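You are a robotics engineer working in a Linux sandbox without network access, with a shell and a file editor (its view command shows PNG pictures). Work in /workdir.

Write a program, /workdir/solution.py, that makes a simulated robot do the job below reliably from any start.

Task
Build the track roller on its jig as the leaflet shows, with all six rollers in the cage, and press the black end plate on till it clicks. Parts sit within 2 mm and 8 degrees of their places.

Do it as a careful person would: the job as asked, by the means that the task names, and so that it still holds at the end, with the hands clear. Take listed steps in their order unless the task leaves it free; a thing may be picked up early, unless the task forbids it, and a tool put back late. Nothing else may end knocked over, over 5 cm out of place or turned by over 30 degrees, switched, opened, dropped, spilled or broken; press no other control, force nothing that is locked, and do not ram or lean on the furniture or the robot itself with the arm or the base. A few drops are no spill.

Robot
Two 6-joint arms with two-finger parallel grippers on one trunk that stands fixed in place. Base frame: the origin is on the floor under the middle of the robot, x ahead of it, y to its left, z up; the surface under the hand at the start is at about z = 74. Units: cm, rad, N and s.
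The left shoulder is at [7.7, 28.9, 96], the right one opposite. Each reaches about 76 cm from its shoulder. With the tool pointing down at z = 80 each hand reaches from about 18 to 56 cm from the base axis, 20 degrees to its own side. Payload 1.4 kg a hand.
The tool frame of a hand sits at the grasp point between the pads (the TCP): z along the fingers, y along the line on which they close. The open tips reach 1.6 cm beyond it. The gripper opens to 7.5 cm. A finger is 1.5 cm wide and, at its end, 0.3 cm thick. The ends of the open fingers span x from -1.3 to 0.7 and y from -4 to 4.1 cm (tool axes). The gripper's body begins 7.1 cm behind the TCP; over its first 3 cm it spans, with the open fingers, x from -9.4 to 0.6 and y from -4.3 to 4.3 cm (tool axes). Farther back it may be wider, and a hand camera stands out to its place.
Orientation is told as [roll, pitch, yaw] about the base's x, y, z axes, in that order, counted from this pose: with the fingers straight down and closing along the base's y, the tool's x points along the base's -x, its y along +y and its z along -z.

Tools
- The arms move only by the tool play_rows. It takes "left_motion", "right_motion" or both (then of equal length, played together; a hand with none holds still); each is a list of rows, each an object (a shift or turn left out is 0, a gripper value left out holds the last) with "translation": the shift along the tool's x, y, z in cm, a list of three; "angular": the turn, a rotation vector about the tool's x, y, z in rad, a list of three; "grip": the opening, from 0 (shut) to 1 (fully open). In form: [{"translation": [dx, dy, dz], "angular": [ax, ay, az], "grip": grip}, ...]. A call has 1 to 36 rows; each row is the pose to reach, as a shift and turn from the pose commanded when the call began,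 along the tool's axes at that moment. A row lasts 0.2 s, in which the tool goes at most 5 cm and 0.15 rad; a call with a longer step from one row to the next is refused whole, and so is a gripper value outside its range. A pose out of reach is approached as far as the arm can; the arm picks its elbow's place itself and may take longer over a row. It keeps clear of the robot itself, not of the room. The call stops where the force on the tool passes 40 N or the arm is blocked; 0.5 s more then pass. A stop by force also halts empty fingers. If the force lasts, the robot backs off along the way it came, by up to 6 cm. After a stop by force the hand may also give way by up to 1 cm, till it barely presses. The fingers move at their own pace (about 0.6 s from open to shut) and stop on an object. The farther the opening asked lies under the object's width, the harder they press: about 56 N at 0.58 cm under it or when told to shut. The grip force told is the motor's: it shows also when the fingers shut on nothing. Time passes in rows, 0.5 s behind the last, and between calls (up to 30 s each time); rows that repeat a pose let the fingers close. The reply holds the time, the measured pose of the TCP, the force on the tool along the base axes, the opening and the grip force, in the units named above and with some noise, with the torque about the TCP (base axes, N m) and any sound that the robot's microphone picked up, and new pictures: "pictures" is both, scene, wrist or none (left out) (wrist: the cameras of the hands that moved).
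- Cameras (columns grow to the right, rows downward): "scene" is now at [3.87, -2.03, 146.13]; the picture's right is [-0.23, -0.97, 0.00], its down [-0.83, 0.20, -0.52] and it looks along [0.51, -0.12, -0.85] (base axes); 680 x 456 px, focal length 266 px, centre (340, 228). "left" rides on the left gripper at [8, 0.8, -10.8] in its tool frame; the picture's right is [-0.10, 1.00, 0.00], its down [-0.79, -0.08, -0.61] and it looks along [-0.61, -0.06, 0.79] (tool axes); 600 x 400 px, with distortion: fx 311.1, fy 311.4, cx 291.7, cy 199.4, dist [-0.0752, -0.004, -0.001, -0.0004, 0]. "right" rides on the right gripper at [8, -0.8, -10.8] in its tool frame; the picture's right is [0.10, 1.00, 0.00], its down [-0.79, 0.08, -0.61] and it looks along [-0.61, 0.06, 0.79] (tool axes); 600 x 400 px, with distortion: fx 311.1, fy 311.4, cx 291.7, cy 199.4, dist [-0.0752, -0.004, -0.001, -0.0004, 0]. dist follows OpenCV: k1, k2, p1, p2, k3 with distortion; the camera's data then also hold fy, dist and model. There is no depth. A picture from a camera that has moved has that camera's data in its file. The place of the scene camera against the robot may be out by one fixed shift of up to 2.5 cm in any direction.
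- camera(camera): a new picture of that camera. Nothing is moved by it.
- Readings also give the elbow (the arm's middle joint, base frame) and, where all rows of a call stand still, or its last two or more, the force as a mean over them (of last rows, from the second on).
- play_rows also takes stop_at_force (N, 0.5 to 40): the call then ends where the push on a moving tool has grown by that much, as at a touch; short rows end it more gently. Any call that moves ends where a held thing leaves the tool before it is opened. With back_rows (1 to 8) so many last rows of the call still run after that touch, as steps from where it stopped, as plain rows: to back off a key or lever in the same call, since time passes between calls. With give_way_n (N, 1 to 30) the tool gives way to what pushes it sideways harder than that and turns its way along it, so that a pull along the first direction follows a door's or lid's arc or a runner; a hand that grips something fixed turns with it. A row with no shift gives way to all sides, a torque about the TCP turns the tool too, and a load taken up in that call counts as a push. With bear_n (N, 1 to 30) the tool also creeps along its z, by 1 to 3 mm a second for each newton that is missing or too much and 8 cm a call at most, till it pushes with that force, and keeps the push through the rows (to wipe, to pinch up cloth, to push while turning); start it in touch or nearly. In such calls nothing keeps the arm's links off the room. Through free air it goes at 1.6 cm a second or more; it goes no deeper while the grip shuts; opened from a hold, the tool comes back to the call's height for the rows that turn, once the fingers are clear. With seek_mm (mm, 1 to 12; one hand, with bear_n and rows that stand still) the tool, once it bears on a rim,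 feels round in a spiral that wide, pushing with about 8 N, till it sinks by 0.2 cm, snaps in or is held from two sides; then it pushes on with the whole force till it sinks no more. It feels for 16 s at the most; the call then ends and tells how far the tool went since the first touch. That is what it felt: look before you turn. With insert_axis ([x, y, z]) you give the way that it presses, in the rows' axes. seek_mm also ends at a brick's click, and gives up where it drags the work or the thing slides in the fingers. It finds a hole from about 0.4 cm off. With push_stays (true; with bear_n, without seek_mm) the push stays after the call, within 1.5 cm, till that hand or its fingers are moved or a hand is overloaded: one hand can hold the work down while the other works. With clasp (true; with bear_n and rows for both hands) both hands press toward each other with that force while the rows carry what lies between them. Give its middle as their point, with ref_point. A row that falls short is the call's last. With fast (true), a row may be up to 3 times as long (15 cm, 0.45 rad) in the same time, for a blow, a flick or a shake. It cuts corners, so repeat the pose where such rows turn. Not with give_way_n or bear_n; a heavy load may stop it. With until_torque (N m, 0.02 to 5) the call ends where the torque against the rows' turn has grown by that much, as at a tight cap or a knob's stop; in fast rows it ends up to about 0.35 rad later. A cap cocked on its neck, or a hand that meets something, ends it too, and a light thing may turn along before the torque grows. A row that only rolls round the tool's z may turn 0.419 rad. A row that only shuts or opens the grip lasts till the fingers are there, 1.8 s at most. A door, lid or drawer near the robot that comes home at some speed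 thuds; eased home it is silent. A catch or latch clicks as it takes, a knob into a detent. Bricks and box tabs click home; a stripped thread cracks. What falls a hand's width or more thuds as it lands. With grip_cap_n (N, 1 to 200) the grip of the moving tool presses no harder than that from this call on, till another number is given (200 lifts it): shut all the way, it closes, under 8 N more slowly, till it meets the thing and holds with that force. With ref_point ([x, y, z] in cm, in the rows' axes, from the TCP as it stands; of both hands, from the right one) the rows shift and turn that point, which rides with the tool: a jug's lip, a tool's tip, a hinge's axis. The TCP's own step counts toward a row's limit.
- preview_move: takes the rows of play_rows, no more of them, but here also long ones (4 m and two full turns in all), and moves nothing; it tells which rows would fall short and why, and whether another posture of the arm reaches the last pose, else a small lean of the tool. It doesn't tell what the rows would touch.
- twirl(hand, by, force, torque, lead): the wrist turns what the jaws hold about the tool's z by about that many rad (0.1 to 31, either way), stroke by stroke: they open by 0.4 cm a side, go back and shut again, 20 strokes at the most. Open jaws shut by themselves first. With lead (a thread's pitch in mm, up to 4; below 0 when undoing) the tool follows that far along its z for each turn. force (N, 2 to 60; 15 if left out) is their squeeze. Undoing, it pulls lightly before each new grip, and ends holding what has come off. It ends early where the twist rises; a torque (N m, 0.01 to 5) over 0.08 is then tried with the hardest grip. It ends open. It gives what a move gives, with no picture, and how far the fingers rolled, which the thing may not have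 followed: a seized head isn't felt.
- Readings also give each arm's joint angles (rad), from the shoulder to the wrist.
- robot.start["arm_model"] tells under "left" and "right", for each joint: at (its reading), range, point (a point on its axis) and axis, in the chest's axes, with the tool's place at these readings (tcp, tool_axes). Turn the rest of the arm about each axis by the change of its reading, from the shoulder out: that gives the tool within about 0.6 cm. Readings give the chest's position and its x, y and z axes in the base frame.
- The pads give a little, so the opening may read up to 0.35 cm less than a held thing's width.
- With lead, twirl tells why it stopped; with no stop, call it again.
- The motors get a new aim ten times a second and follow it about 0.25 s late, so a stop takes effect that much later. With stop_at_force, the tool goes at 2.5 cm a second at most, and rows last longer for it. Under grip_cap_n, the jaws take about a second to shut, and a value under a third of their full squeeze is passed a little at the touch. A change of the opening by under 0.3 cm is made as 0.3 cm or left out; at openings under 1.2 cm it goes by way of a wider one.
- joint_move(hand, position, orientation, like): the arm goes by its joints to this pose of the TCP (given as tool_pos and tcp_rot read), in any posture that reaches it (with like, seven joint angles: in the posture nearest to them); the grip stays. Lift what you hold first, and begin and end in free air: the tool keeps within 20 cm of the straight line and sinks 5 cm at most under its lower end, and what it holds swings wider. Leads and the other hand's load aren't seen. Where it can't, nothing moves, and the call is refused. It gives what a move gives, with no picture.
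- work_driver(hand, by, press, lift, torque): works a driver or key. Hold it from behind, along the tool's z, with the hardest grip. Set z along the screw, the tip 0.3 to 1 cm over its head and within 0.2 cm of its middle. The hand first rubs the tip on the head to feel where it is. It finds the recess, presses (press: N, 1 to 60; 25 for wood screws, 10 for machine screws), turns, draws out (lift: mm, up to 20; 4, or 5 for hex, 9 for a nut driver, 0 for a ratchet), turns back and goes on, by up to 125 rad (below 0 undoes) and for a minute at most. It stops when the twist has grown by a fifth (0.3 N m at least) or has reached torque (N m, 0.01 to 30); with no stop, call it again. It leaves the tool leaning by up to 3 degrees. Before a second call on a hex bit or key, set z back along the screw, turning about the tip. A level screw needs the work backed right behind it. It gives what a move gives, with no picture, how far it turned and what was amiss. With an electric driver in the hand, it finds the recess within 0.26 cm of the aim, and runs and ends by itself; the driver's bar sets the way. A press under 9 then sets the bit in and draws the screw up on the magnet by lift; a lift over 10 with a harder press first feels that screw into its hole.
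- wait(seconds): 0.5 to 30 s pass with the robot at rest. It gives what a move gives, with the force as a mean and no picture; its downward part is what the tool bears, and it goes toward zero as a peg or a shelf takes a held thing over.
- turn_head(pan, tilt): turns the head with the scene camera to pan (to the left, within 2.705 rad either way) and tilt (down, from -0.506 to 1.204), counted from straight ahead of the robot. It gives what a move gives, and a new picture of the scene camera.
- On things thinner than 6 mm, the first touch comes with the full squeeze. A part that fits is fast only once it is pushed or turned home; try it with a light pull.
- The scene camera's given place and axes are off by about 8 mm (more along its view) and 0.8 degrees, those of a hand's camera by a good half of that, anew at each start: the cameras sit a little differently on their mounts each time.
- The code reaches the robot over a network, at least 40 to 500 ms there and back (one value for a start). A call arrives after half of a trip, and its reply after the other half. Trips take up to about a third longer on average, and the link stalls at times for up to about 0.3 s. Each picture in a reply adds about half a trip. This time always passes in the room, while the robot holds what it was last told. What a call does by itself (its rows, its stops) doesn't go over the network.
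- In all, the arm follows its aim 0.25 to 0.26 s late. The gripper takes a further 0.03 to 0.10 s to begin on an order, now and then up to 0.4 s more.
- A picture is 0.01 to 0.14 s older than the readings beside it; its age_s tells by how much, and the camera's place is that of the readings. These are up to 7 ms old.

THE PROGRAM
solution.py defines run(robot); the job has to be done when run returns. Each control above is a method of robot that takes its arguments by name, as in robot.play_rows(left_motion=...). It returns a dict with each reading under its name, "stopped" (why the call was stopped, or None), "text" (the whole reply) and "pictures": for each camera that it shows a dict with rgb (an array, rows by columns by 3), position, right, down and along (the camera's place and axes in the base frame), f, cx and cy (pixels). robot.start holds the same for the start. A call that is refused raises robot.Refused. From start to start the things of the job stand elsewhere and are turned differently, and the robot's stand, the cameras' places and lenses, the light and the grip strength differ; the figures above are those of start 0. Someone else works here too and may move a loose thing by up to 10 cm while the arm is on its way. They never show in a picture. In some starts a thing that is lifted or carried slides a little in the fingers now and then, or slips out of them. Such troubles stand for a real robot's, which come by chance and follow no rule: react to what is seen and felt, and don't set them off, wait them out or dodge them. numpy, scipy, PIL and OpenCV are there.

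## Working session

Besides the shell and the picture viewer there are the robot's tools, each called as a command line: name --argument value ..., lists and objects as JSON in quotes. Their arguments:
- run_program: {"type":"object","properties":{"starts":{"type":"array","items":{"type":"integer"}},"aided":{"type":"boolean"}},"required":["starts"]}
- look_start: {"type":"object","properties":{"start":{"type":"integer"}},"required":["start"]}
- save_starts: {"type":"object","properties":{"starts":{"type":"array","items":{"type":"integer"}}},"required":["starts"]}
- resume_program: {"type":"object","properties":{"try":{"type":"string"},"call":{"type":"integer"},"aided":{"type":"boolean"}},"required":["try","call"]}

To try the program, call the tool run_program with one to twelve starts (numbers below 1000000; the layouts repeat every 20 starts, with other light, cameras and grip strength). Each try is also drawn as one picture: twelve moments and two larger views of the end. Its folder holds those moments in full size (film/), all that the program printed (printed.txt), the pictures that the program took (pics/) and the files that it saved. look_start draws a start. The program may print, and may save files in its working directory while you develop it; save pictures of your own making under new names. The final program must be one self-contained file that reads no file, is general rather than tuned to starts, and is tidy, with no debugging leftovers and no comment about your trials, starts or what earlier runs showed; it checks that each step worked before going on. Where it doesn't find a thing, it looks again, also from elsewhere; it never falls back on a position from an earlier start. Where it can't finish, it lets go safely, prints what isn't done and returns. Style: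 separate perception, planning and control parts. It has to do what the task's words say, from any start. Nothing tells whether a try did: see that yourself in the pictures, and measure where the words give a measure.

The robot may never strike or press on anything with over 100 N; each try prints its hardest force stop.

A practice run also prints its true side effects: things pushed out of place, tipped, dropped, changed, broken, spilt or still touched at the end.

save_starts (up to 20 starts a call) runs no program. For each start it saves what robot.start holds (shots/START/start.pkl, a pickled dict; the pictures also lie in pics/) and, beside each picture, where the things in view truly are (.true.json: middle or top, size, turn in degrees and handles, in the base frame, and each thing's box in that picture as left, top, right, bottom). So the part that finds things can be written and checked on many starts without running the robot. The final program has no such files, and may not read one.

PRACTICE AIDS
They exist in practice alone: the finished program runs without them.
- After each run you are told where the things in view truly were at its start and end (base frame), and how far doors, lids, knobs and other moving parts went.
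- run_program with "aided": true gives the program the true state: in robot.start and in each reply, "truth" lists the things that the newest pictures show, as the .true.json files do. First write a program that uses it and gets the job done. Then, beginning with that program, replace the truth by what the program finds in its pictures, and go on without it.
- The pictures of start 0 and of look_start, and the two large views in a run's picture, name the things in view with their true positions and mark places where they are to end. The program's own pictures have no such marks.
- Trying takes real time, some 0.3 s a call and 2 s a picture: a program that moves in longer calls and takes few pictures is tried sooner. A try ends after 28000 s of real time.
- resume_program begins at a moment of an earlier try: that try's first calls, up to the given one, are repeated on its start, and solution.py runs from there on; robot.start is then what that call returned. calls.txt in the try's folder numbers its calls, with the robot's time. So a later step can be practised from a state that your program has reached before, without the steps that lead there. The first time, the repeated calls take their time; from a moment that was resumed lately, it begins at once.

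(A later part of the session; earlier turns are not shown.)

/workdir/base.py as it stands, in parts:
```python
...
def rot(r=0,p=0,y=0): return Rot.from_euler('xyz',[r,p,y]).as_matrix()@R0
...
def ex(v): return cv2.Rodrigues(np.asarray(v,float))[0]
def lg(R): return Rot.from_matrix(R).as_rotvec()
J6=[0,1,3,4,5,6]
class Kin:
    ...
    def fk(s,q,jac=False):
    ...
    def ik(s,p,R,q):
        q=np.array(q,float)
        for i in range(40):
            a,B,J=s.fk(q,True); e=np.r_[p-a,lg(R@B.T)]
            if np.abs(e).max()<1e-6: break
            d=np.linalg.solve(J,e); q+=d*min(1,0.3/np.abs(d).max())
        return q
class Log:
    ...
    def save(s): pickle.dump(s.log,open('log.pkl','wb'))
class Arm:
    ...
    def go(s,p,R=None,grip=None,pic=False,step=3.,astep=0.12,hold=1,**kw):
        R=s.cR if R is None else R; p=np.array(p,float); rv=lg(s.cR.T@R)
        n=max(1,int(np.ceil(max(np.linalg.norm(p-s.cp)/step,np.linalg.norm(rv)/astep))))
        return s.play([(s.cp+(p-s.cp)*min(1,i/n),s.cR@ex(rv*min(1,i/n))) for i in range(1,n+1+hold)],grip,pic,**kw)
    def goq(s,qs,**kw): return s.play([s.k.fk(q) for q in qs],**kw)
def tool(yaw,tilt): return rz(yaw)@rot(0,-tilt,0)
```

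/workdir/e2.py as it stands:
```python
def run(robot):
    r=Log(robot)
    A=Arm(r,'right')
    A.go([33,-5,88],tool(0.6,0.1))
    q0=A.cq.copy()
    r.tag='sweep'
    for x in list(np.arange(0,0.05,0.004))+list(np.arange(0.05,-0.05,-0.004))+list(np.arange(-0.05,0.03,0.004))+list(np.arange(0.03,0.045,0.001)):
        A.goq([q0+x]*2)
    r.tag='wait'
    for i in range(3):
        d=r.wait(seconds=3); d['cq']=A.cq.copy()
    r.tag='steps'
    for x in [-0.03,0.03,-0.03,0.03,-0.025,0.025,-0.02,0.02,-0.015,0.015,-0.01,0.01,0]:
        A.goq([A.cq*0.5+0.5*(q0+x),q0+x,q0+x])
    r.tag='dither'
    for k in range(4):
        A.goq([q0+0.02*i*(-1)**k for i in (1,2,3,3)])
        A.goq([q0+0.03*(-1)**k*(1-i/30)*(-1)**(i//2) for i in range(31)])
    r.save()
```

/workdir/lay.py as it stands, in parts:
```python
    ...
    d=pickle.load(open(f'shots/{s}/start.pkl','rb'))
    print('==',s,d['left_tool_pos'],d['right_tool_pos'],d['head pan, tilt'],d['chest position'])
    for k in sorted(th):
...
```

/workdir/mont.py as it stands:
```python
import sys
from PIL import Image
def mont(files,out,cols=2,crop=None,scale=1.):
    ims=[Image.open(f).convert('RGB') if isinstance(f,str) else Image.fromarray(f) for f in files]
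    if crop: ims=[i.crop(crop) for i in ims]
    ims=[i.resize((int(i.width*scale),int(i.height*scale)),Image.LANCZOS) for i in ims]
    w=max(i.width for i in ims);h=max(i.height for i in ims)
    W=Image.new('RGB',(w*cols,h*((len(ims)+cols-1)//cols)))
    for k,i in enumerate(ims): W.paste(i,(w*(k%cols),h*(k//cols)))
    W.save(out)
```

```bash
cd /workdir; cat >> base.py <<'E'
def run(robot):
    r=Log(robot)
    try: main(r)
    finally: r.save()
E
sed -i 's/def run(robot):/def main(r):/; /r=Log(robot)/d; /r.save()/d; s/q0+0.03\*(-1)\*\*k\*(1-i\/30)\*(-1)\*\*(i\/\/2) for i in range(31)/q0+0.03*(-1)**k*(1-i\/32)*np.cos(i*np.pi\/2) for i in range(33)/' e2.py; tail -3 e2.py; cat base.py e2.py > solution.py
```

```text
    for k in range(4):
        A.goq([q0+0.02*i*(-1)**k for i in (1,2,3,3)])
        A.goq([q0+0.03*(-1)**k*(1-i/32)*np.cos(i*np.pi/2) for i in range(33)])
```

run_program --starts '[2]' --aided true

```text
start 2: the program ran to its end; ended at 150 s after 98 calls; force stops 0; side effects: none; picture: runs/005_start2/film.png
truly, at the start (base frame, cm): flanged inner race middle [23.1, -4.2, 75.8], turned 9.0 degrees; brass cage middle [27.1, 9.2, 74.9], turned 0.0 degrees; steel tyre middle [43.6, 14.6, 75.2], turned -7.0 degrees; bearing roller middle [50.3, 5.2, 75.0], turned -9.0 degrees; bearing roller middle [46.6, -4.9, 75.0], turned 47.0 degrees; bearing roller middle [45.8, -12.5, 75.0], turned 32.0 degrees; bearing roller middle [38.8, 5.4, 74.6], turned -12.0 degrees; bearing roller middle [40.1, -20.6, 75.0], turned 65.0 degrees; bearing roller middle [44.1, -23.7, 75.0], turned 18.0 degrees; black end plate middle [44.7, 1.2, 74.4], turned -108.0 degrees; red hose plug middle [28.4, 46.9, 74.7], turned -180.0 degrees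; red steel type middle [34.9, -34.7, 77.0], turned 0.0 degrees; yellow hose plug middle [37.4, 44.9, 74.7], turned -180.0 degrees; blue steel type middle [34.9, -61.3, 77.0], turned 0.0 degrees; green hose plug middle [23.9, 33.9, 74.7], turned -180.0 degrees; white steel type middle [39.7, -34.7, 77.0], turned -180.0 degrees
truly, at the end (base frame, cm): flanged inner race middle [23.1, -4.2, 75.8], turned 9.0 degrees; brass cage middle [27.1, 9.2, 74.9], turned 0.0 degrees; steel tyre middle [43.6, 14.6, 75.2], turned -7.0 degrees; bearing roller middle [50.3, 5.2, 75.0], turned -9.0 degrees; bearing roller middle [46.6, -4.9, 75.0], turned 47.0 degrees; bearing roller middle [45.8, -12.5, 75.0], turned 32.0 degrees; bearing roller middle [38.8, 5.4, 74.6], turned -12.0 degrees; bearing roller middle [40.1, -20.6, 75.0], turned 65.0 degrees; bearing roller middle [44.1, -23.7, 75.0], turned 18.0 degrees; black end plate middle [44.7, 1.2, 74.4], turned -108.0 degrees; roller block middle [32.3, -15.0, 74.6], turned -90.0 degrees; green steel type middle [34.9, -30.3, 77.0], turned -90.0 degrees; red hose plug middle [28.4, 46.9, 74.7], turned -180.0 degrees; purple steel type middle [39.7, -30.3, 77.0], turned -90.0 degrees; yellow hose plug middle [37.4, 44.9, 74.7], turned -180.0 degrees; green hose plug middle [23.9, 33.9, 74.7], turned -180.0 degrees
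```

```bash
cd /workdir; cat > an1.py <<'E'
from base import *
import sys
L=pickle.load(open(sys.argv[1]+'/log.pkl','rb'))
K=Kin(L[0][2],'right'); q0=L[1][2]['cq']; print(q0)
np.set_printoptions(precision=1,linewidth=200)
for n,kw,d in L[1:]:
    q=np.array(d['right_joint angles'])[J6]; p=np.array(d['right_tool_pos']);R=rot(*d['right_tcp_rot'])
    qi=K.ik(p,R,q)
    print((d['tag'] or '')[:3],'%5.0f'%((d['cq']-q0)[0]*1000),np.round((q-q0)*1000).astype(int),np.round((d['cq']-q)*1000).astype(int), (K.fk(q)[0]-p)*10 if L.index((n,kw,d))%10==0 else '') if 0 else print((d['tag'] or '')[:3],'%5.0f'%((d['cq']-q0)[0]*1000),*['%4d'%v for v in np.round((q-q0)*1000)],'|',*['%4d'%v for v in np.round((d['cq']-q)*1000)])
print((K.fk(q)[0]-p)*10, (qi-q)*1000)
E
python3 an1.py runs/005_start2
```

```text
[0.737 0.493 1.596 0.954 1.585 0.136]
     0    0  -24   24    2  -12  -14 |    0   24  -24   -2   12   14
swe     0    0  -24   20    2  -11  -12 |    0   24  -20   -2   11   12
swe     4    0  -18   20    2   -7  -10 |    4   22  -16    2   11   14
swe     8    5  -18   20    2   -4   -7 |    3   26  -12    6   12   15
swe    12    7  -13   20    2    0   -2 |    5   25   -8   10   12   14
swe    16   12   -6   20    6    3    2 |    4   22   -4   10   13   14
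swe    20   15   -1   20    9    7    5 |    5   21    0   11   13   15
swe    24   20    4   20   16   12    9 |    4   20    4    8   12   15
swe    28   22    4   20   16   14   11 |    6   24    8   12   14   17
swe    32   27   15   20   29   21   16 |    5   17   12    3   11   16
swe    36   27   15   27   27   21   18 |    9   21    9    9   15   18
swe    40   34   17   32   29   26   23 |    6   23    8   11   14   17
swe    44   40   24   34   37   31   28 |    4   20   10    7   13   16
swe    48   41   24   36   36   36   30 |    7   24   12   12   12   18
swe    50   41   29   38   39   36   32 |    9   21   12   11   14   18
swe    46   41   29   38   43   36   32 |    5   17    8    3   10   14
swe    42   40   29   38   43   36   32 |    2   13    4   -1    6   10
swe    38   38   29   38   43   36   32 |    0    9    0   -5    2    6
swe    34   36   27   38   41   35   32 |   -2    7   -4   -7   -1    2
swe    30   36   27   36   39   35   32 |   -6    3   -6   -9   -5   -2
swe    26   29   27   36   39   33   30 |   -3   -1  -10  -13   -7   -4
swe    22   27   27   36   34   31   30 |   -5   -5  -14  -12   -9   -8
swe    18   20   27   32   30   26   30 |   -2   -9  -14  -12   -8  -12
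swe    14   19   27   29   29   24   26 |   -5  -13  -15  -15  -10  -12
swe    10   13   27   22   25   17   23 |   -3  -17  -12  -15   -7  -13
swe     6   13   25    8   25   14   21 |   -7  -19   -2  -19   -8  -15
swe     2    8   25    8   22   12   19 |   -6  -23   -6  -20  -10  -17
swe    -2    5   25    8   13    8   18 |   -7  -27  -10  -15  -10  -20
swe    -6    3   25    6    9    5   11 |   -9  -31  -12  -15  -11  -17
swe   -10    0   17    4   -1    2    9 |  -10  -27  -14   -9  -12  -19
swe   -14   -6   15    1   -1   -2    4 |   -8  -29  -15  -13  -12  -18
swe   -18  -13   11   -6   -3  -11   -2 |   -5  -29  -12  -15   -7  -16
swe   -22  -14   10   -6   -6  -12   -3 |   -8  -32  -16  -16  -10  -19
swe   -26  -23    6  -11  -10  -18  -16 |   -3  -32  -15  -16   -8  -10
swe   -30  -23    3  -18  -13  -18  -16 |   -7  -33  -12  -17  -12  -14
swe   -34  -28   -6  -18  -20  -23  -17 |   -6  -28  -16  -14  -11  -17
swe   -38  -30   -6  -23  -20  -23  -17 |   -8  -32  -15  -18  -15  -21
swe   -42  -35  -11  -29  -25  -32  -30 |   -7  -31  -13  -17  -10  -12
swe   -46  -41  -17  -32  -27  -39  -31 |   -5  -29  -14  -19   -7  -15
swe   -50  -42  -17  -41  -29  -39  -33 |   -8  -33   -9  -21  -11  -17
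swe   -46  -42  -18  -41  -36  -39  -31 |   -4  -28   -5  -10   -7  -15
swe   -42  -41  -20  -41  -36  -39  -31 |   -1  -22   -1   -6   -3  -11
swe   -38  -39  -18  -41  -36  -39  -31 |    1  -20    3   -2    1   -7
swe   -34  -37  -18  -39  -36  -39  -31 |    3  -16    5    2    5   -3
swe   -30  -35  -18  -39  -36  -37  -31 |    5  -12    9    6    7    1
swe   -26  -28  -18  -39  -36  -32  -30 |    2   -8   13   10    6    4
swe   -22  -27  -18  -36  -27  -32  -30 |    5   -4   14    5   10    8
swe   -18  -25  -18  -34  -25  -28  -30 |    7    0   16    7   10   12
swe   -14  -20  -18  -30  -22  -23  -28 |    6    4   16    8    9   14
swe   -10  -14  -18  -25  -22  -18  -24 |    4    8   15   12    8   14
swe    -6  -13  -18  -22  -19  -18  -23 |    7   12   16   13   12   17
swe    -2   -6  -17  -22  -12  -14  -19 |    4   15   20   10   12   17
swe     2   -2  -17   -9   -8   -9  -10 |    4   19   11   10   11   12
swe     6    1  -17   -9   -1   -4   -7 |    5   23   15    7   10   13
swe    10    7  -17    1   -1    0   -3 |    3   27    9   11   10   13
swe    14   10  -11    6    4    3   -2 |    4   25    8   10   11   16
swe    18   12   -6    6    8    5    0 |    6   24   12   10   13   18
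swe    22   19    1   10   13   10    7 |    3   21   12    9   12   15
swe    26   20    1   15   15   10    9 |    6   25   11   11   16   17
swe    30   24    4   17   20   17   12 |    6   26   13   10   13   18
swe    31   26    4   22   18   17   14 |    5   27    9   13   14   17
swe    32   26   13   22   25   17   16 |    6   19   10    7   15   16
swe    33   26   13   22   25   17   16 |    7   20   11    8   16   17
swe    34   27   13   24   25   17   16 |    7   21   10    9   17   18
swe    35   31   17   24   32   24   19 |    4   18   11    3   11   16
swe    36   31   17   24   30   24   19 |    5   19   12    6   12   17
swe    37   31   17   24   32   24   19 |    6   20   13    5   13   18
swe    38   31   17   25   32   24   19 |    7   21   13    6   14   19
swe    39   33   18   27   36   29   23 |    6   21   12    3   10   16
swe    40   33   18   27   36   29   23 |    7   22   13    4   11   17
swe    41   34   18   29   36   29   23 |    7   23   12    5   12   18
swe    42   36   18   31   36   29   25 |    6   24   11    6   13   17
swe    43   36   18   34   36   29   25 |    7   25    9    7   14   18
swe    44   36   20   36   36   29   26 |    8   24    8    8   15   18
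wai    44   36   22   36   37   29   26 |    8   22    8    7   15   18
wai    44   38   22   36   37   31   26 |    6   22    8    7   13   18
wai    44   38   22   36   37   31   26 |    6   22    8    7   13   18
ste   -30  -25   -6  -22  -12  -12  -14 |   -5  -24   -8  -18  -18  -16
ste    30   29   11   10   25   15   14 |    1   19   20    5   15   16
ste   -30  -27   -6   -6  -22  -18  -12 |   -3  -24  -24   -8  -12  -18
ste    30   29   13   15   18   17   16 |    1   17   15   12   13   14
ste   -25  -20    1   -4  -13   -9   -9 |   -5  -26  -21  -12  -16  -16
ste    25   24    4   11    9   14   12 |    1   21   14   16   11   13
ste   -20  -16    3   -6   -5   -9   -5 |   -4  -23  -14  -15  -11  -15
ste    20   15    4    4    9    8    4 |    5   16   16   11   12   16
ste   -15  -11    3   -1    1   -4   -3 |   -4  -18  -14  -16  -11  -12
ste    15   10    3    4    2    5    2 |    5   12   11   13   10   13
ste   -10   -6    3    4    2    0    0 |   -4  -13  -14  -12  -10  -10
ste    10    3    3    4    2    3    2 |    7    7    6    8    7    8
ste     0   -2    3    4    2    2    0 |    2   -3   -4   -2   -2    0
dit    60   55   36   52   51   45   44 |    5   24    8    9   15   16
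dit    -0   -2    3    3    1    0    0 |    2   -3   -3   -1    0    0
dit   -60  -58  -43  -36  -50  -47  -43 |   -2  -17  -24  -10  -13  -17
dit    -0    0    1    4    2    0   -2 |    0   -1   -4   -2    0    2
dit    60   55   39   50   46   47   44 |    5   21   10   14   13   16
dit    -0    0    1    3    4    0    0 |    0   -1   -3   -4    0    0
dit   -60  -58  -39  -43  -43  -51  -45 |   -2  -21  -17  -17   -9  -15
dit    -0    0   -6    4    4    0   -3 |    0    6   -4   -4    0    3
[-0.   0.3  0. ] [-0.9 -1.   1.6 -1.1 -1.2 -1.6]
```

```bash
cd /workdir; cat > an1.py <<'E'
from base import *
import sys
L=pickle.load(open(sys.argv[1]+'/log.pkl','rb'))
K=Kin(L[0][2],'right'); q0=L[1][2]['cq']; print(q0)
np.set_printoptions(precision=1,linewidth=200)
for i,(n,kw,d) in enumerate(L[1:]):
    if not (40<i<56 or 60<i<78 or i>89): continue
    q=np.array(d['right_joint angles'])[J6]; p=np.array(d['right_tool_pos']);R=rot(*d['right_tcp_rot'])
    q=K.ik(p,R,q)
    print((d['tag'] or '')[:3],'%5.0f'%((d['cq']-q0)[0]*1000),*['%5.1f'%v for v in ((q-q0)*1000)],'|',*['%5.1f'%v for v in ((d['cq']-q)*1000)],(p-K.fk(d['cq'])[0])*10,d['right_contact_force'])
print(K.fk(q0,True)[2][:3]/100)
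E
python3 an1.py runs/005_start2
```

```text
[0.737 0.493 1.596 0.954 1.585 0.136]
swe   -42 -41.0 -18.7 -40.1 -35.6 -37.4 -32.2 |  -1.0 -23.3  -1.9  -6.4  -4.6  -9.8 [-2.7 -2.2 -9.2] [0.7, 0.9, -0.3]
swe   -38 -38.7 -18.7 -40.1 -35.6 -37.2 -30.9 |   0.7 -19.3   2.1  -2.4  -0.8  -7.1 [-0.8 -0.8 -6.6] [1.4, 0.5, 0.4]
swe   -34 -37.4 -19.0 -39.4 -36.1 -37.5 -32.6 |   3.4 -15.0   5.4   2.1   3.5  -1.4 [ 1.4  0.3 -4.2] [0.8, 1.5, 0.4]
swe   -30 -35.8 -17.9 -40.6 -33.9 -36.6 -32.0 |   5.8 -12.1  10.6   3.9   6.6   2.0 [ 3.4  1.2 -1.8] [0.3, 0.1, 0.4]
swe   -26 -28.9 -18.7 -39.5 -34.8 -32.2 -30.1 |   2.9  -7.3  13.5   8.8   6.2   4.1 [4.5 3.5 0.7] [1.5, 0.2, 0.8]
swe   -22 -26.8 -18.7 -32.7 -28.5 -31.5 -29.8 |   4.8  -3.3  10.7   6.5   9.5   7.8 [3.9 2.5 1.4] [0.5, -0.4, 0.3]
swe   -18 -24.5 -19.0 -32.0 -27.5 -27.6 -29.5 |   6.5   1.0  14.0   9.5   9.6  11.5 [5.9 3.3 3.7] [1.2, -0.5, 0.7]
swe   -14 -20.0 -17.1 -30.4 -22.5 -23.4 -28.8 |   6.0   3.1  16.4   8.5   9.4  14.8 [6.3 3.7 5. ] [1.9, -0.8, -0.2]
swe   -10 -13.5 -19.0 -23.1 -22.4 -18.1 -23.3 |   3.5   9.0  13.1  12.4   8.1  13.3 [6.1 4.6 6.2] [2.0, -0.5, 0.4]
swe    -6 -13.0 -19.1 -18.2 -21.1 -19.0 -24.7 |   7.0  13.1  12.2  15.1  13.0  18.7 [7.1 4.6 7.4] [2.1, 0.6, 0.3]
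swe    -2  -4.6 -16.9 -21.4 -10.6 -13.1 -18.2 |   2.6  14.9  19.4   8.6  11.1  16.2 [6.6 6.2 9.7] [0.3, -0.4, 0.7]
swe     2  -1.9 -16.8  -9.2  -8.2  -7.6  -9.3 |   3.9  18.8  11.2  10.2   9.6  11.3 [5.7 4.7 9. ] [-0.1, 0.2, -0.3]
swe     6   1.0 -16.8  -8.1  -2.9  -4.3  -8.4 |   5.0  22.8  14.1   8.9  10.3  14.4 [ 6.6  5.  11. ] [0.4, 0.6, -0.1]
swe    10   6.4 -16.9   2.1  -2.3  -0.2  -4.8 |   3.6  26.9   7.9  12.3  10.2  14.8 [ 5.7  4.9 10.8] [-0.1, -0.2, 0.1]
swe    14  10.1 -10.0   4.7   4.8   3.8  -2.9 |   3.9  24.0   9.3   9.2  10.2  16.9 [ 5.5  4.5 10. ] [-0.4, -0.6, 1.2]
swe    32  26.5  13.0  22.1  26.2  17.4  14.1 |   5.5  19.0   9.9   5.8  14.6  17.9 [4.7 4.1 8.1] [0.1, -1.3, -0.5]
swe    33  26.5  12.6  23.1  25.6  17.4  14.1 |   6.5  20.4   9.9   7.4  15.6  18.9 [5.2 4.3 8.5] [-0.1, 0.3, 0.6]
swe    34  26.8  12.7  23.3  25.2  17.4  14.5 |   7.2  21.3  10.7   8.8  16.6  19.5 [5.7 4.7 8.8] [-0.5, 1.3, 0.8]
swe    35  30.2  16.4  24.6  30.6  24.1  17.9 |   4.8  18.6  10.4   4.4  10.9  17.1 [4.8 3.8 8. ] [-0.1, -0.4, -0.2]
swe    36  30.4  16.8  24.4  30.3  24.1  18.1 |   5.6  19.2  11.6   5.7  11.9  17.9 [5.4 4.2 8.4] [0.2, -0.7, 0.9]
swe    37  30.3  16.8  25.0  30.8  23.9  18.1 |   6.7  20.2  12.0   6.2  13.1  18.9 [5.8 4.3 8.8] [1.0, -0.5, 0.0]
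swe    38  30.5  16.3  26.6  29.6  23.9  18.2 |   7.5  21.7  11.4   8.4  14.1  19.8 [6.2 4.5 9. ] [0.4, 0.4, 1.9]
swe    39  33.1  18.7  27.2  37.8  29.3  21.9 |   5.9  20.3  11.8   1.2   9.7  17.1 [5.1 3.3 8.9] [0.5, -1.1, 0.6]
swe    40  33.5  17.9  28.6  36.2  29.5  23.2 |   6.5  22.1  11.4   3.8  10.5  16.8 [5.6 3.7 9.3] [0.0, -0.6, 0.3]
swe    41  34.0  16.3  31.6  32.9  29.8  23.7 |   7.0  24.7   9.4   8.1  11.2  17.3 [6.1 4.1 9.5] [0.6, -0.5, 1.0]
swe    42  36.9  17.5  33.4  34.2  31.2  24.7 |   5.1  24.5   8.6   7.8  10.8  17.3 [5.4 4.3 9.3] [0.4, 0.9, 0.2]
swe    43  37.2  17.6  36.2  34.2  30.7  25.0 |   5.8  25.4   6.8   8.8  12.3  18.0 [5.2 4.1 9.1] [0.7, -0.2, 0.1]
swe    44  36.3  20.9  34.8  36.3  30.1  25.1 |   7.7  23.1   9.2   7.7  13.9  18.9 [5.8 4.1 8.9] [-0.2, -0.1, -0.8]
wai    44  37.3  22.1  34.6  37.6  31.7  25.1 |   6.7  21.9   9.4   6.4  12.3  18.9 [5.5 3.9 8.6] [-0.9, 0.4, 0.4]
wai    44  38.4  23.0  34.8  38.5  31.4  26.2 |   5.6  21.0   9.2   5.5  12.6  17.8 [4.9 4.  8.3] [-0.4, -0.1, 0.2]
wai    44  38.7  22.4  37.0  36.9  31.4  26.6 |   5.3  21.6   7.0   7.1  12.6  17.4 [4.6 3.9 8. ] [-0.2, 0.0, 0.0]
ste   -30 -26.0  -5.5 -20.9 -11.4 -12.9 -14.5 |  -4.0 -24.5  -9.1 -18.6 -17.1 -15.5 [ -6.3  -6.3 -11.1] [0.7, 0.5, -0.5]
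dit    60  55.6  35.9  51.2  52.4  46.1  44.6 |   4.4  24.1   8.8   7.6  13.9  15.4 [4.8 5.2 8.6] [0.8, -0.6, 0.8]
dit    -0  -2.2   2.6   2.3   1.0  -0.9  -1.1 |   2.2  -2.6  -2.3  -1.0   0.9   1.1 [-0.4 -1.3 -1.4] [0.7, -0.1, 0.0]
dit   -60 -56.8 -43.5 -33.9 -50.5 -46.6 -44.4 |  -3.2 -16.5 -26.1  -9.5 -13.4 -15.6 [ -8.1  -6.9 -13.4] [0.5, 0.1, -0.6]
dit    -0  -0.1   1.9   4.0   2.3   0.7  -2.0 |   0.1  -1.9  -4.0  -2.3  -0.7   2.0 [-1.3 -1.5 -1.5] [-0.6, 0.2, -0.3]
dit    60  56.3  40.4  50.0  46.5  48.6  44.2 |   3.7  19.6  10.0  13.5  11.4  15.8 [5.9 6.  7.1] [0.8, -0.7, -0.2]
dit    -0  -0.3   3.0   1.2   5.0   0.8   0.8 |   0.3  -3.0  -1.2  -5.0  -0.8  -0.8 [-1.2 -1.4 -1.2] [0.5, 0.4, 0.1]
dit   -60 -57.7 -39.8 -42.3 -43.1 -49.1 -45.2 |  -2.3 -20.2 -17.7 -16.9 -10.9 -14.8 [ -7.8  -6.6 -12.7] [-0.1, 0.2, -1.1]
dit    -0  -0.8  -6.5   5.9   2.5  -0.7  -4.8 |   0.8   6.5  -5.9  -2.5   0.7   4.8 [-1.2 -1.6  1. ] [-1.0, 0.0, 0.0]
[[-0.2 -0.1 -0.2 -0.2  0.1 -0. ]
 [ 0.3 -0.1 -0.2 -0.2 -0.1  0. ]
 [ 0.  -0.3 -0.2  0.  -0.  -0. ]]
```

```bash
cd /workdir; cat > e3.py <<'E'
def reach(A,p,R):
    side=1 if A.side=='left' else -1
    W=p+R@np.array([-4.45,0,-16.6]); r=W[:2]-A.k.pt[0][:2]; a=np.r_[r/np.linalg.norm(r),0]; n=np.cross([0,0,1],a)
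    a5=np.cross(R[:,2],n); a5/=np.linalg.norm(a5); P4=W+7.4*np.cross(a5,n)
    S=np.r_[A.k.pt[0][:2]+2*a[:2],96]
    D=np.linalg.norm(P4-S)
    if D>50.5 or D<15: return False
    try: q=A.k.ik(p,R,A.cq)
    except Exception: return False
    return bool(np.all(q>A.k.rng[:,0]+0.08) and np.all(q<A.k.rng[:,1]-0.08))
def view(A,X,dist,yaw,tilt,u=0,v=-0.3):
    R=tool(yaw,tilt); s=1 if A.side=='left' else -1
    C=np.array([[-0.1*s,1,0],[-0.79,-0.08*s,-0.61],[-0.61,-0.06*s,0.79]]).T
    d=C@np.array([u,v,1]); d/=np.linalg.norm(d)
    return np.array(X)-R@(np.array([8,0.8*s,-10.8])+d*dist),R
def settle(A,pic=True):
    q0=A.cq.copy(); amp=np.array([0.015,0.035,0.03,0.025,0.022,0.028])
    return A.goq([q0+amp*(1-i/20)*np.cos(i*np.pi/2) for i in range(21)],pic=pic)
def main(r):
    blk=JIG
    rng=np.random.default_rng(1)
    R=Arm(r,'right'); L=Arm(r,'left')
    park={'left':[25,45,100],'right':[25,-45,100]}
    for A in (R,L): A.go(park[A.side],tool(0,0))
    r.tag='scene'; r.turn_head(pan=0,tilt=1.1)
    X=np.r_[JIG,75]
    for A in (R,L):
        n=0; s=1 if A.side=='left' else -1
        az=np.arctan2(X[1]-30*s,X[0]-6)
        while n<18:
            yaw=az+rng.uniform(-1.7,1.7); tilt=rng.uniform(-0.5,0.6); dist=rng.uniform(17,32)
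            p,Rm=view(A,X,dist,yaw,tilt,rng.uniform(-0.3,0.3),rng.uniform(-0.35,-0.25))
            cam=p+Rm@[8,0,-10.8]
            if p[2]<81.5 or cam[2]<86 or p[0]>X[0]+10 or not reach(A,p,Rm): continue
            r.tag='move'
            if not all(reach(A,A.cp+(p-A.cp)*t,A.cR@ex(t*lg(A.cR.T@Rm))) for t in (0.25,0.5,0.75)): continue
            r.tag='jig'; d=A.go(p,Rm,pic=True,hold=2); n+=1
            if n%6==0: r.tag='jig2'; settle(A)
        r.tag='move'; A.go(A.cp+[0,0,5],tool(az*0.5,0.2)); A.go(park[A.side],tool(0,0))
E
(cat base.py; echo "JIG=[32.3,0]"; cat e3.py) > solution.py
```

```text
(no output)
```

run_program --starts '[2,22]' --aided true

```text
start 2: the program ran to its end; ended at 167 s after 49 calls; force stops 0; side effects: none; picture: runs/006_start2/film.png
truly, at the start (base frame, cm): flanged inner race middle [23.1, -4.2, 75.8], turned 9.0 degrees; brass cage middle [27.1, 9.2, 74.9], turned 0.0 degrees; steel tyre middle [43.6, 14.6, 75.2], turned -7.0 degrees; bearing roller middle [50.3, 5.2, 75.0], turned -9.0 degrees; bearing roller middle [46.6, -4.9, 75.0], turned 47.0 degrees; bearing roller middle [45.8, -12.5, 75.0], turned 32.0 degrees; bearing roller middle [38.8, 5.4, 74.6], turned -12.0 degrees; bearing roller middle [40.1, -20.6, 75.0], turned 65.0 degrees; bearing roller middle [44.1, -23.7, 75.0], turned 18.0 degrees; black end plate middle [44.7, 1.2, 74.4], turned -108.0 degrees; red hose plug middle [28.4, 46.9, 74.7], turned -180.0 degrees; red steel type middle [34.9, -34.7, 77.0], turned 0.0 degrees; yellow hose plug middle [37.4, 44.9, 74.7], turned -180.0 degrees; blue steel type middle [34.9, -61.3, 77.0], turned 0.0 degrees; green hose plug middle [23.9, 33.9, 74.7], turned -180.0 degrees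; white steel type middle [39.7, -34.7, 77.0], turned -180.0 degrees
truly, at the end (base frame, cm): flanged inner race middle [23.1, -4.2, 75.8], turned 9.0 degrees; brass cage middle [27.1, 9.2, 74.9], turned 0.0 degrees; steel tyre middle [43.6, 14.6, 75.2], turned -7.0 degrees; bearing roller middle [50.3, 5.2, 75.0], turned -9.0 degrees; bearing roller middle [46.6, -4.9, 75.0], turned 47.0 degrees; bearing roller middle [45.8, -12.5, 75.0], turned 32.0 degrees; bearing roller middle [38.8, 5.4, 74.6], turned -12.0 degrees; bearing roller middle [40.1, -20.6, 75.0], turned 65.0 degrees; bearing roller middle [44.1, -23.7, 75.0], turned 18.0 degrees; black end plate middle [44.7, 1.2, 74.4], turned -108.0 degrees; red hose plug middle [28.4, 46.9, 74.7], turned -180.0 degrees; red steel type middle [34.9, -34.7, 77.0], turned 0.0 degrees; green hose plug middle [23.9, 33.9, 74.7], turned -180.0 degrees; yellow hose plug middle [37.4, 44.9, 74.7], turned -180.0 degrees; green steel type middle [34.9, -30.3, 77.0], turned -90.0 degrees; white steel type middle [39.7, -34.7, 77.0], turned -180.0 degrees

start 22: the program ran to its end; ended at 185 s after 49 calls; force stops 0; side effects: none; picture: runs/006_start22/film.png
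truly, at the start (base frame, cm): flanged inner race middle [23.1, -4.2, 75.8], turned 9.0 degrees; brass cage middle [27.1, 9.2, 74.9], turned 0.0 degrees; steel tyre middle [43.6, 14.6, 75.2], turned -7.0 degrees; bearing roller middle [50.3, 5.2, 75.0], turned -9.0 degrees; bearing roller middle [46.6, -4.9, 75.0], turned 47.0 degrees; bearing roller middle [45.8, -12.5, 75.0], turned 32.0 degrees; bearing roller middle [38.8, 5.4, 74.6], turned -12.0 degrees; bearing roller middle [40.1, -20.6, 75.0], turned 65.0 degrees; bearing roller middle [44.1, -23.7, 75.0], turned 18.0 degrees; black end plate middle [44.7, 1.2, 74.4], turned -108.0 degrees; roller block middle [32.3, -15.0, 74.6], turned -90.0 degrees; green steel type middle [34.9, -30.3, 77.0], turned -90.0 degrees; purple steel type middle [39.7, -30.3, 77.0], turned -90.0 degrees; blue hose plug middle [32.9, 31.4, 74.7], turned -180.0 degrees; red steel type middle [34.9, -34.7, 77.0], turned 0.0 degrees; type block middle [37.3, -32.5, 75.1], turned -90.0 degrees
truly, at the end (base frame, cm): flanged inner race middle [23.1, -4.2, 75.8], turned 9.0 degrees; brass cage middle [27.1, 9.2, 74.9], turned 0.0 degrees; steel tyre middle [43.6, 14.6, 75.2], turned -7.0 degrees; bearing roller middle [50.3, 5.2, 75.0], turned -9.0 degrees; bearing roller middle [46.6, -4.9, 75.0], turned 47.0 degrees; bearing roller middle [45.8, -12.5, 75.0], turned 32.0 degrees; bearing roller middle [38.8, 5.4, 74.6], turned -12.0 degrees; bearing roller middle [40.1, -20.6, 75.0], turned 65.0 degrees; bearing roller middle [44.1, -23.7, 75.0], turned 18.0 degrees; black end plate middle [44.7, 1.2, 74.4], turned -108.0 degrees; red hose plug middle [28.4, 46.9, 74.7], turned -180.0 degrees; red steel type middle [34.9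, -34.7, 77.0], turned 0.0 degrees; green hose plug middle [23.9, 33.9, 74.7], turned -180.0 degrees; yellow hose plug middle [37.4, 44.9, 74.7], turned -180.0 degrees; green steel type middle [34.9, -30.3, 77.0], turned -90.0 degrees; white steel type middle [39.7, -34.7, 77.0], turned -180.0 degrees
```

```bash
cd /workdir; python3 -c "
from mont import *
import pickle
L=pickle.load(open('runs/006_start22/log.pkl','rb'))
ims=[list(d['pictures'].values())[0]['rgb'] for n,k,d in L[1:] if d['tag']=='jig']
mont(ims[::4],'a.png',3,scale=0.85)
for n,k,d in L[1:]:
    if d['tag']=='scene': Image.fromarray(d['pictures']['scene']['rgb']).crop((170,80,510,330)).resize((1020,750),Image.LANCZOS).save('b.png')
for c,p in L[0][2]['pictures'].items(): print(c,{a:b for a,b in p.items() if a in ('f','fy','cx','cy','dist')})
"
```

```text
scene {'f': 324.1, 'cx': 340.0, 'cy': 228.0}
right {'f': 311.1, 'cx': 291.7, 'cy': 199.4, 'fy': 311.4, 'dist': array([-0.0752, -0.004 , -0.001 , -0.0004,  0.    ])}
left {'f': 311.1, 'cx': 291.7, 'cy': 199.4, 'fy': 311.4, 'dist': array([-0.0752, -0.004 , -0.001 , -0.0004,  0.    ])}
```

View /workdir/a.png

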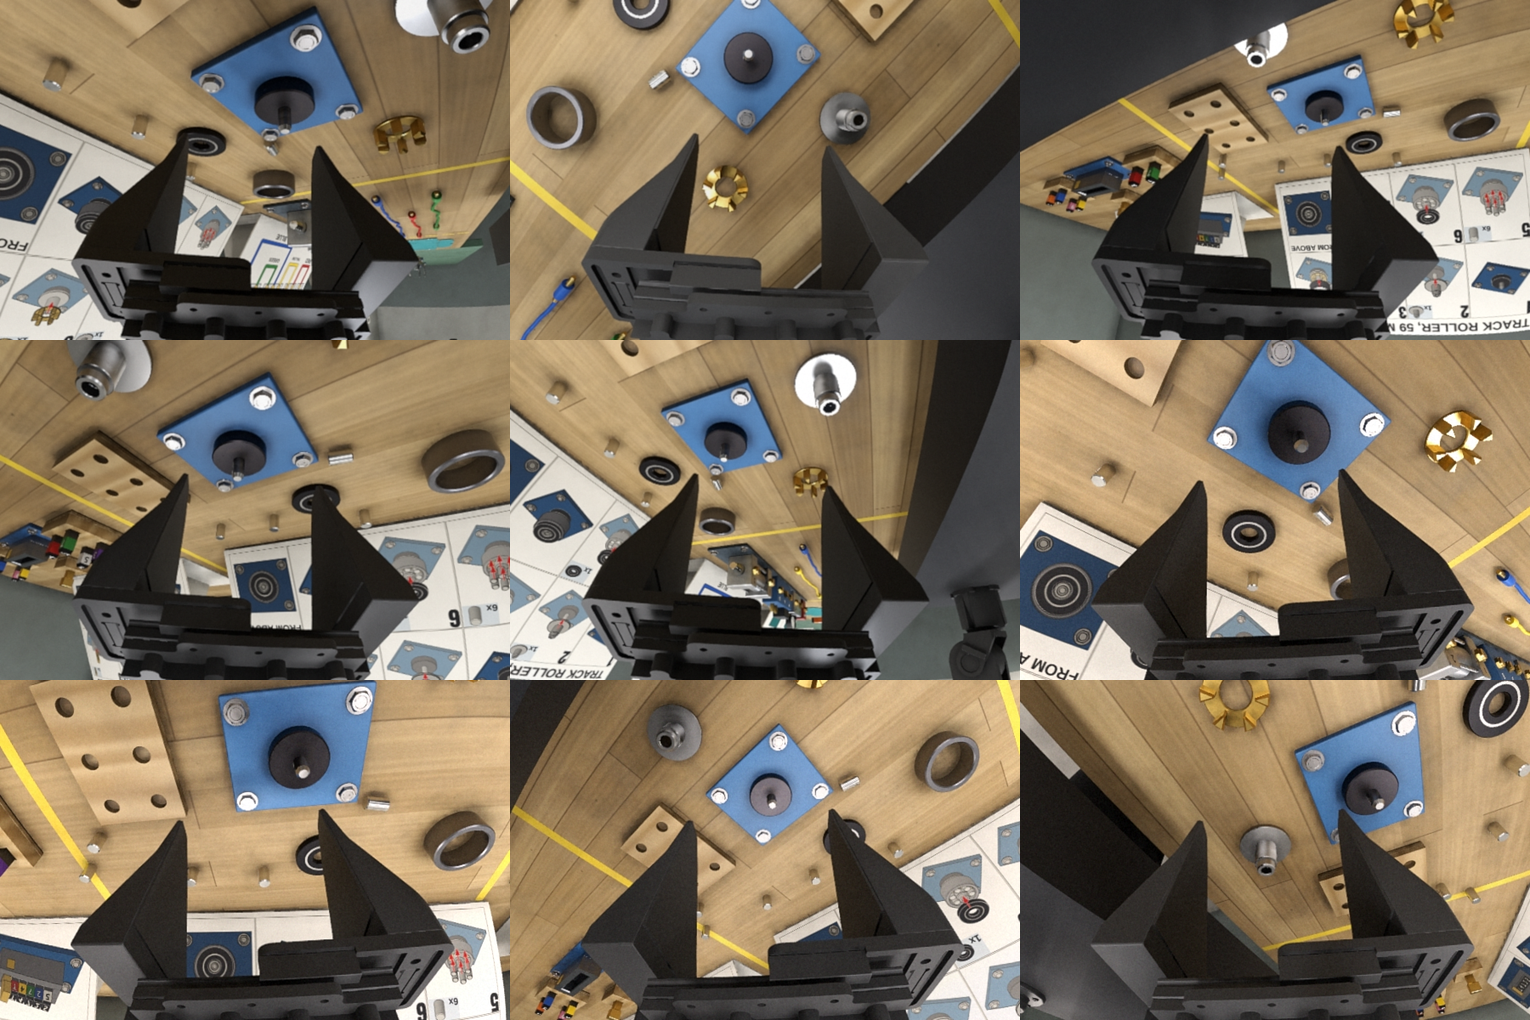

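View /workdir/b.png

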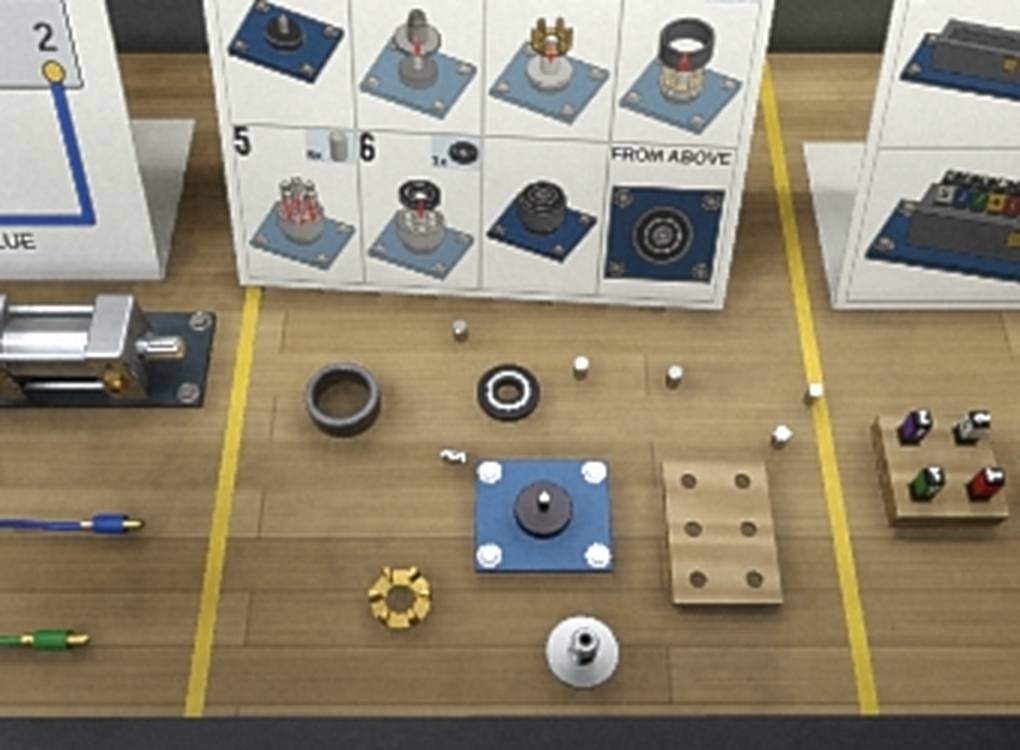

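```bash
cd /workdir; python3 -c "
from mont import *
import pickle,numpy as np
L=pickle.load(open('runs/006_start22/log.pkl','rb'))
ims=[list(d['pictures'].values())[0]['rgb'] for n,k,d in L[1:] if d['tag']=='jig']
a=Image.fromarray(ims[0]).crop((215,0,600,190)).resize((1540,760),Image.BICUBIC)
b=Image.fromarray(ims[20]).crop((215,0,600,190)).resize((1540,760),Image.BICUBIC)
mont([np.array(a),np.array(b)],'a.png',1,scale=0.85)
print(ims[20][70,225:255].T)
"
```

```text
[[171 166 165 163 163 160 157 153 152 156 151 143 141 139 132 132 125 121
  115 109  99  86  67  69  86 100  95  93  94  90]
 [144 139 137 136 136 133 133 128 124 128 126 119 114 113 110 110 104  98
   94  93  90  83  77  91 117 133 129 127 126 123]
 [106 103 102 101 102  99  99  96  94  97  95  90  86  84  79  81  77  73
   72  75  78  84  93 122 155 172 170 169 170 167]]
```

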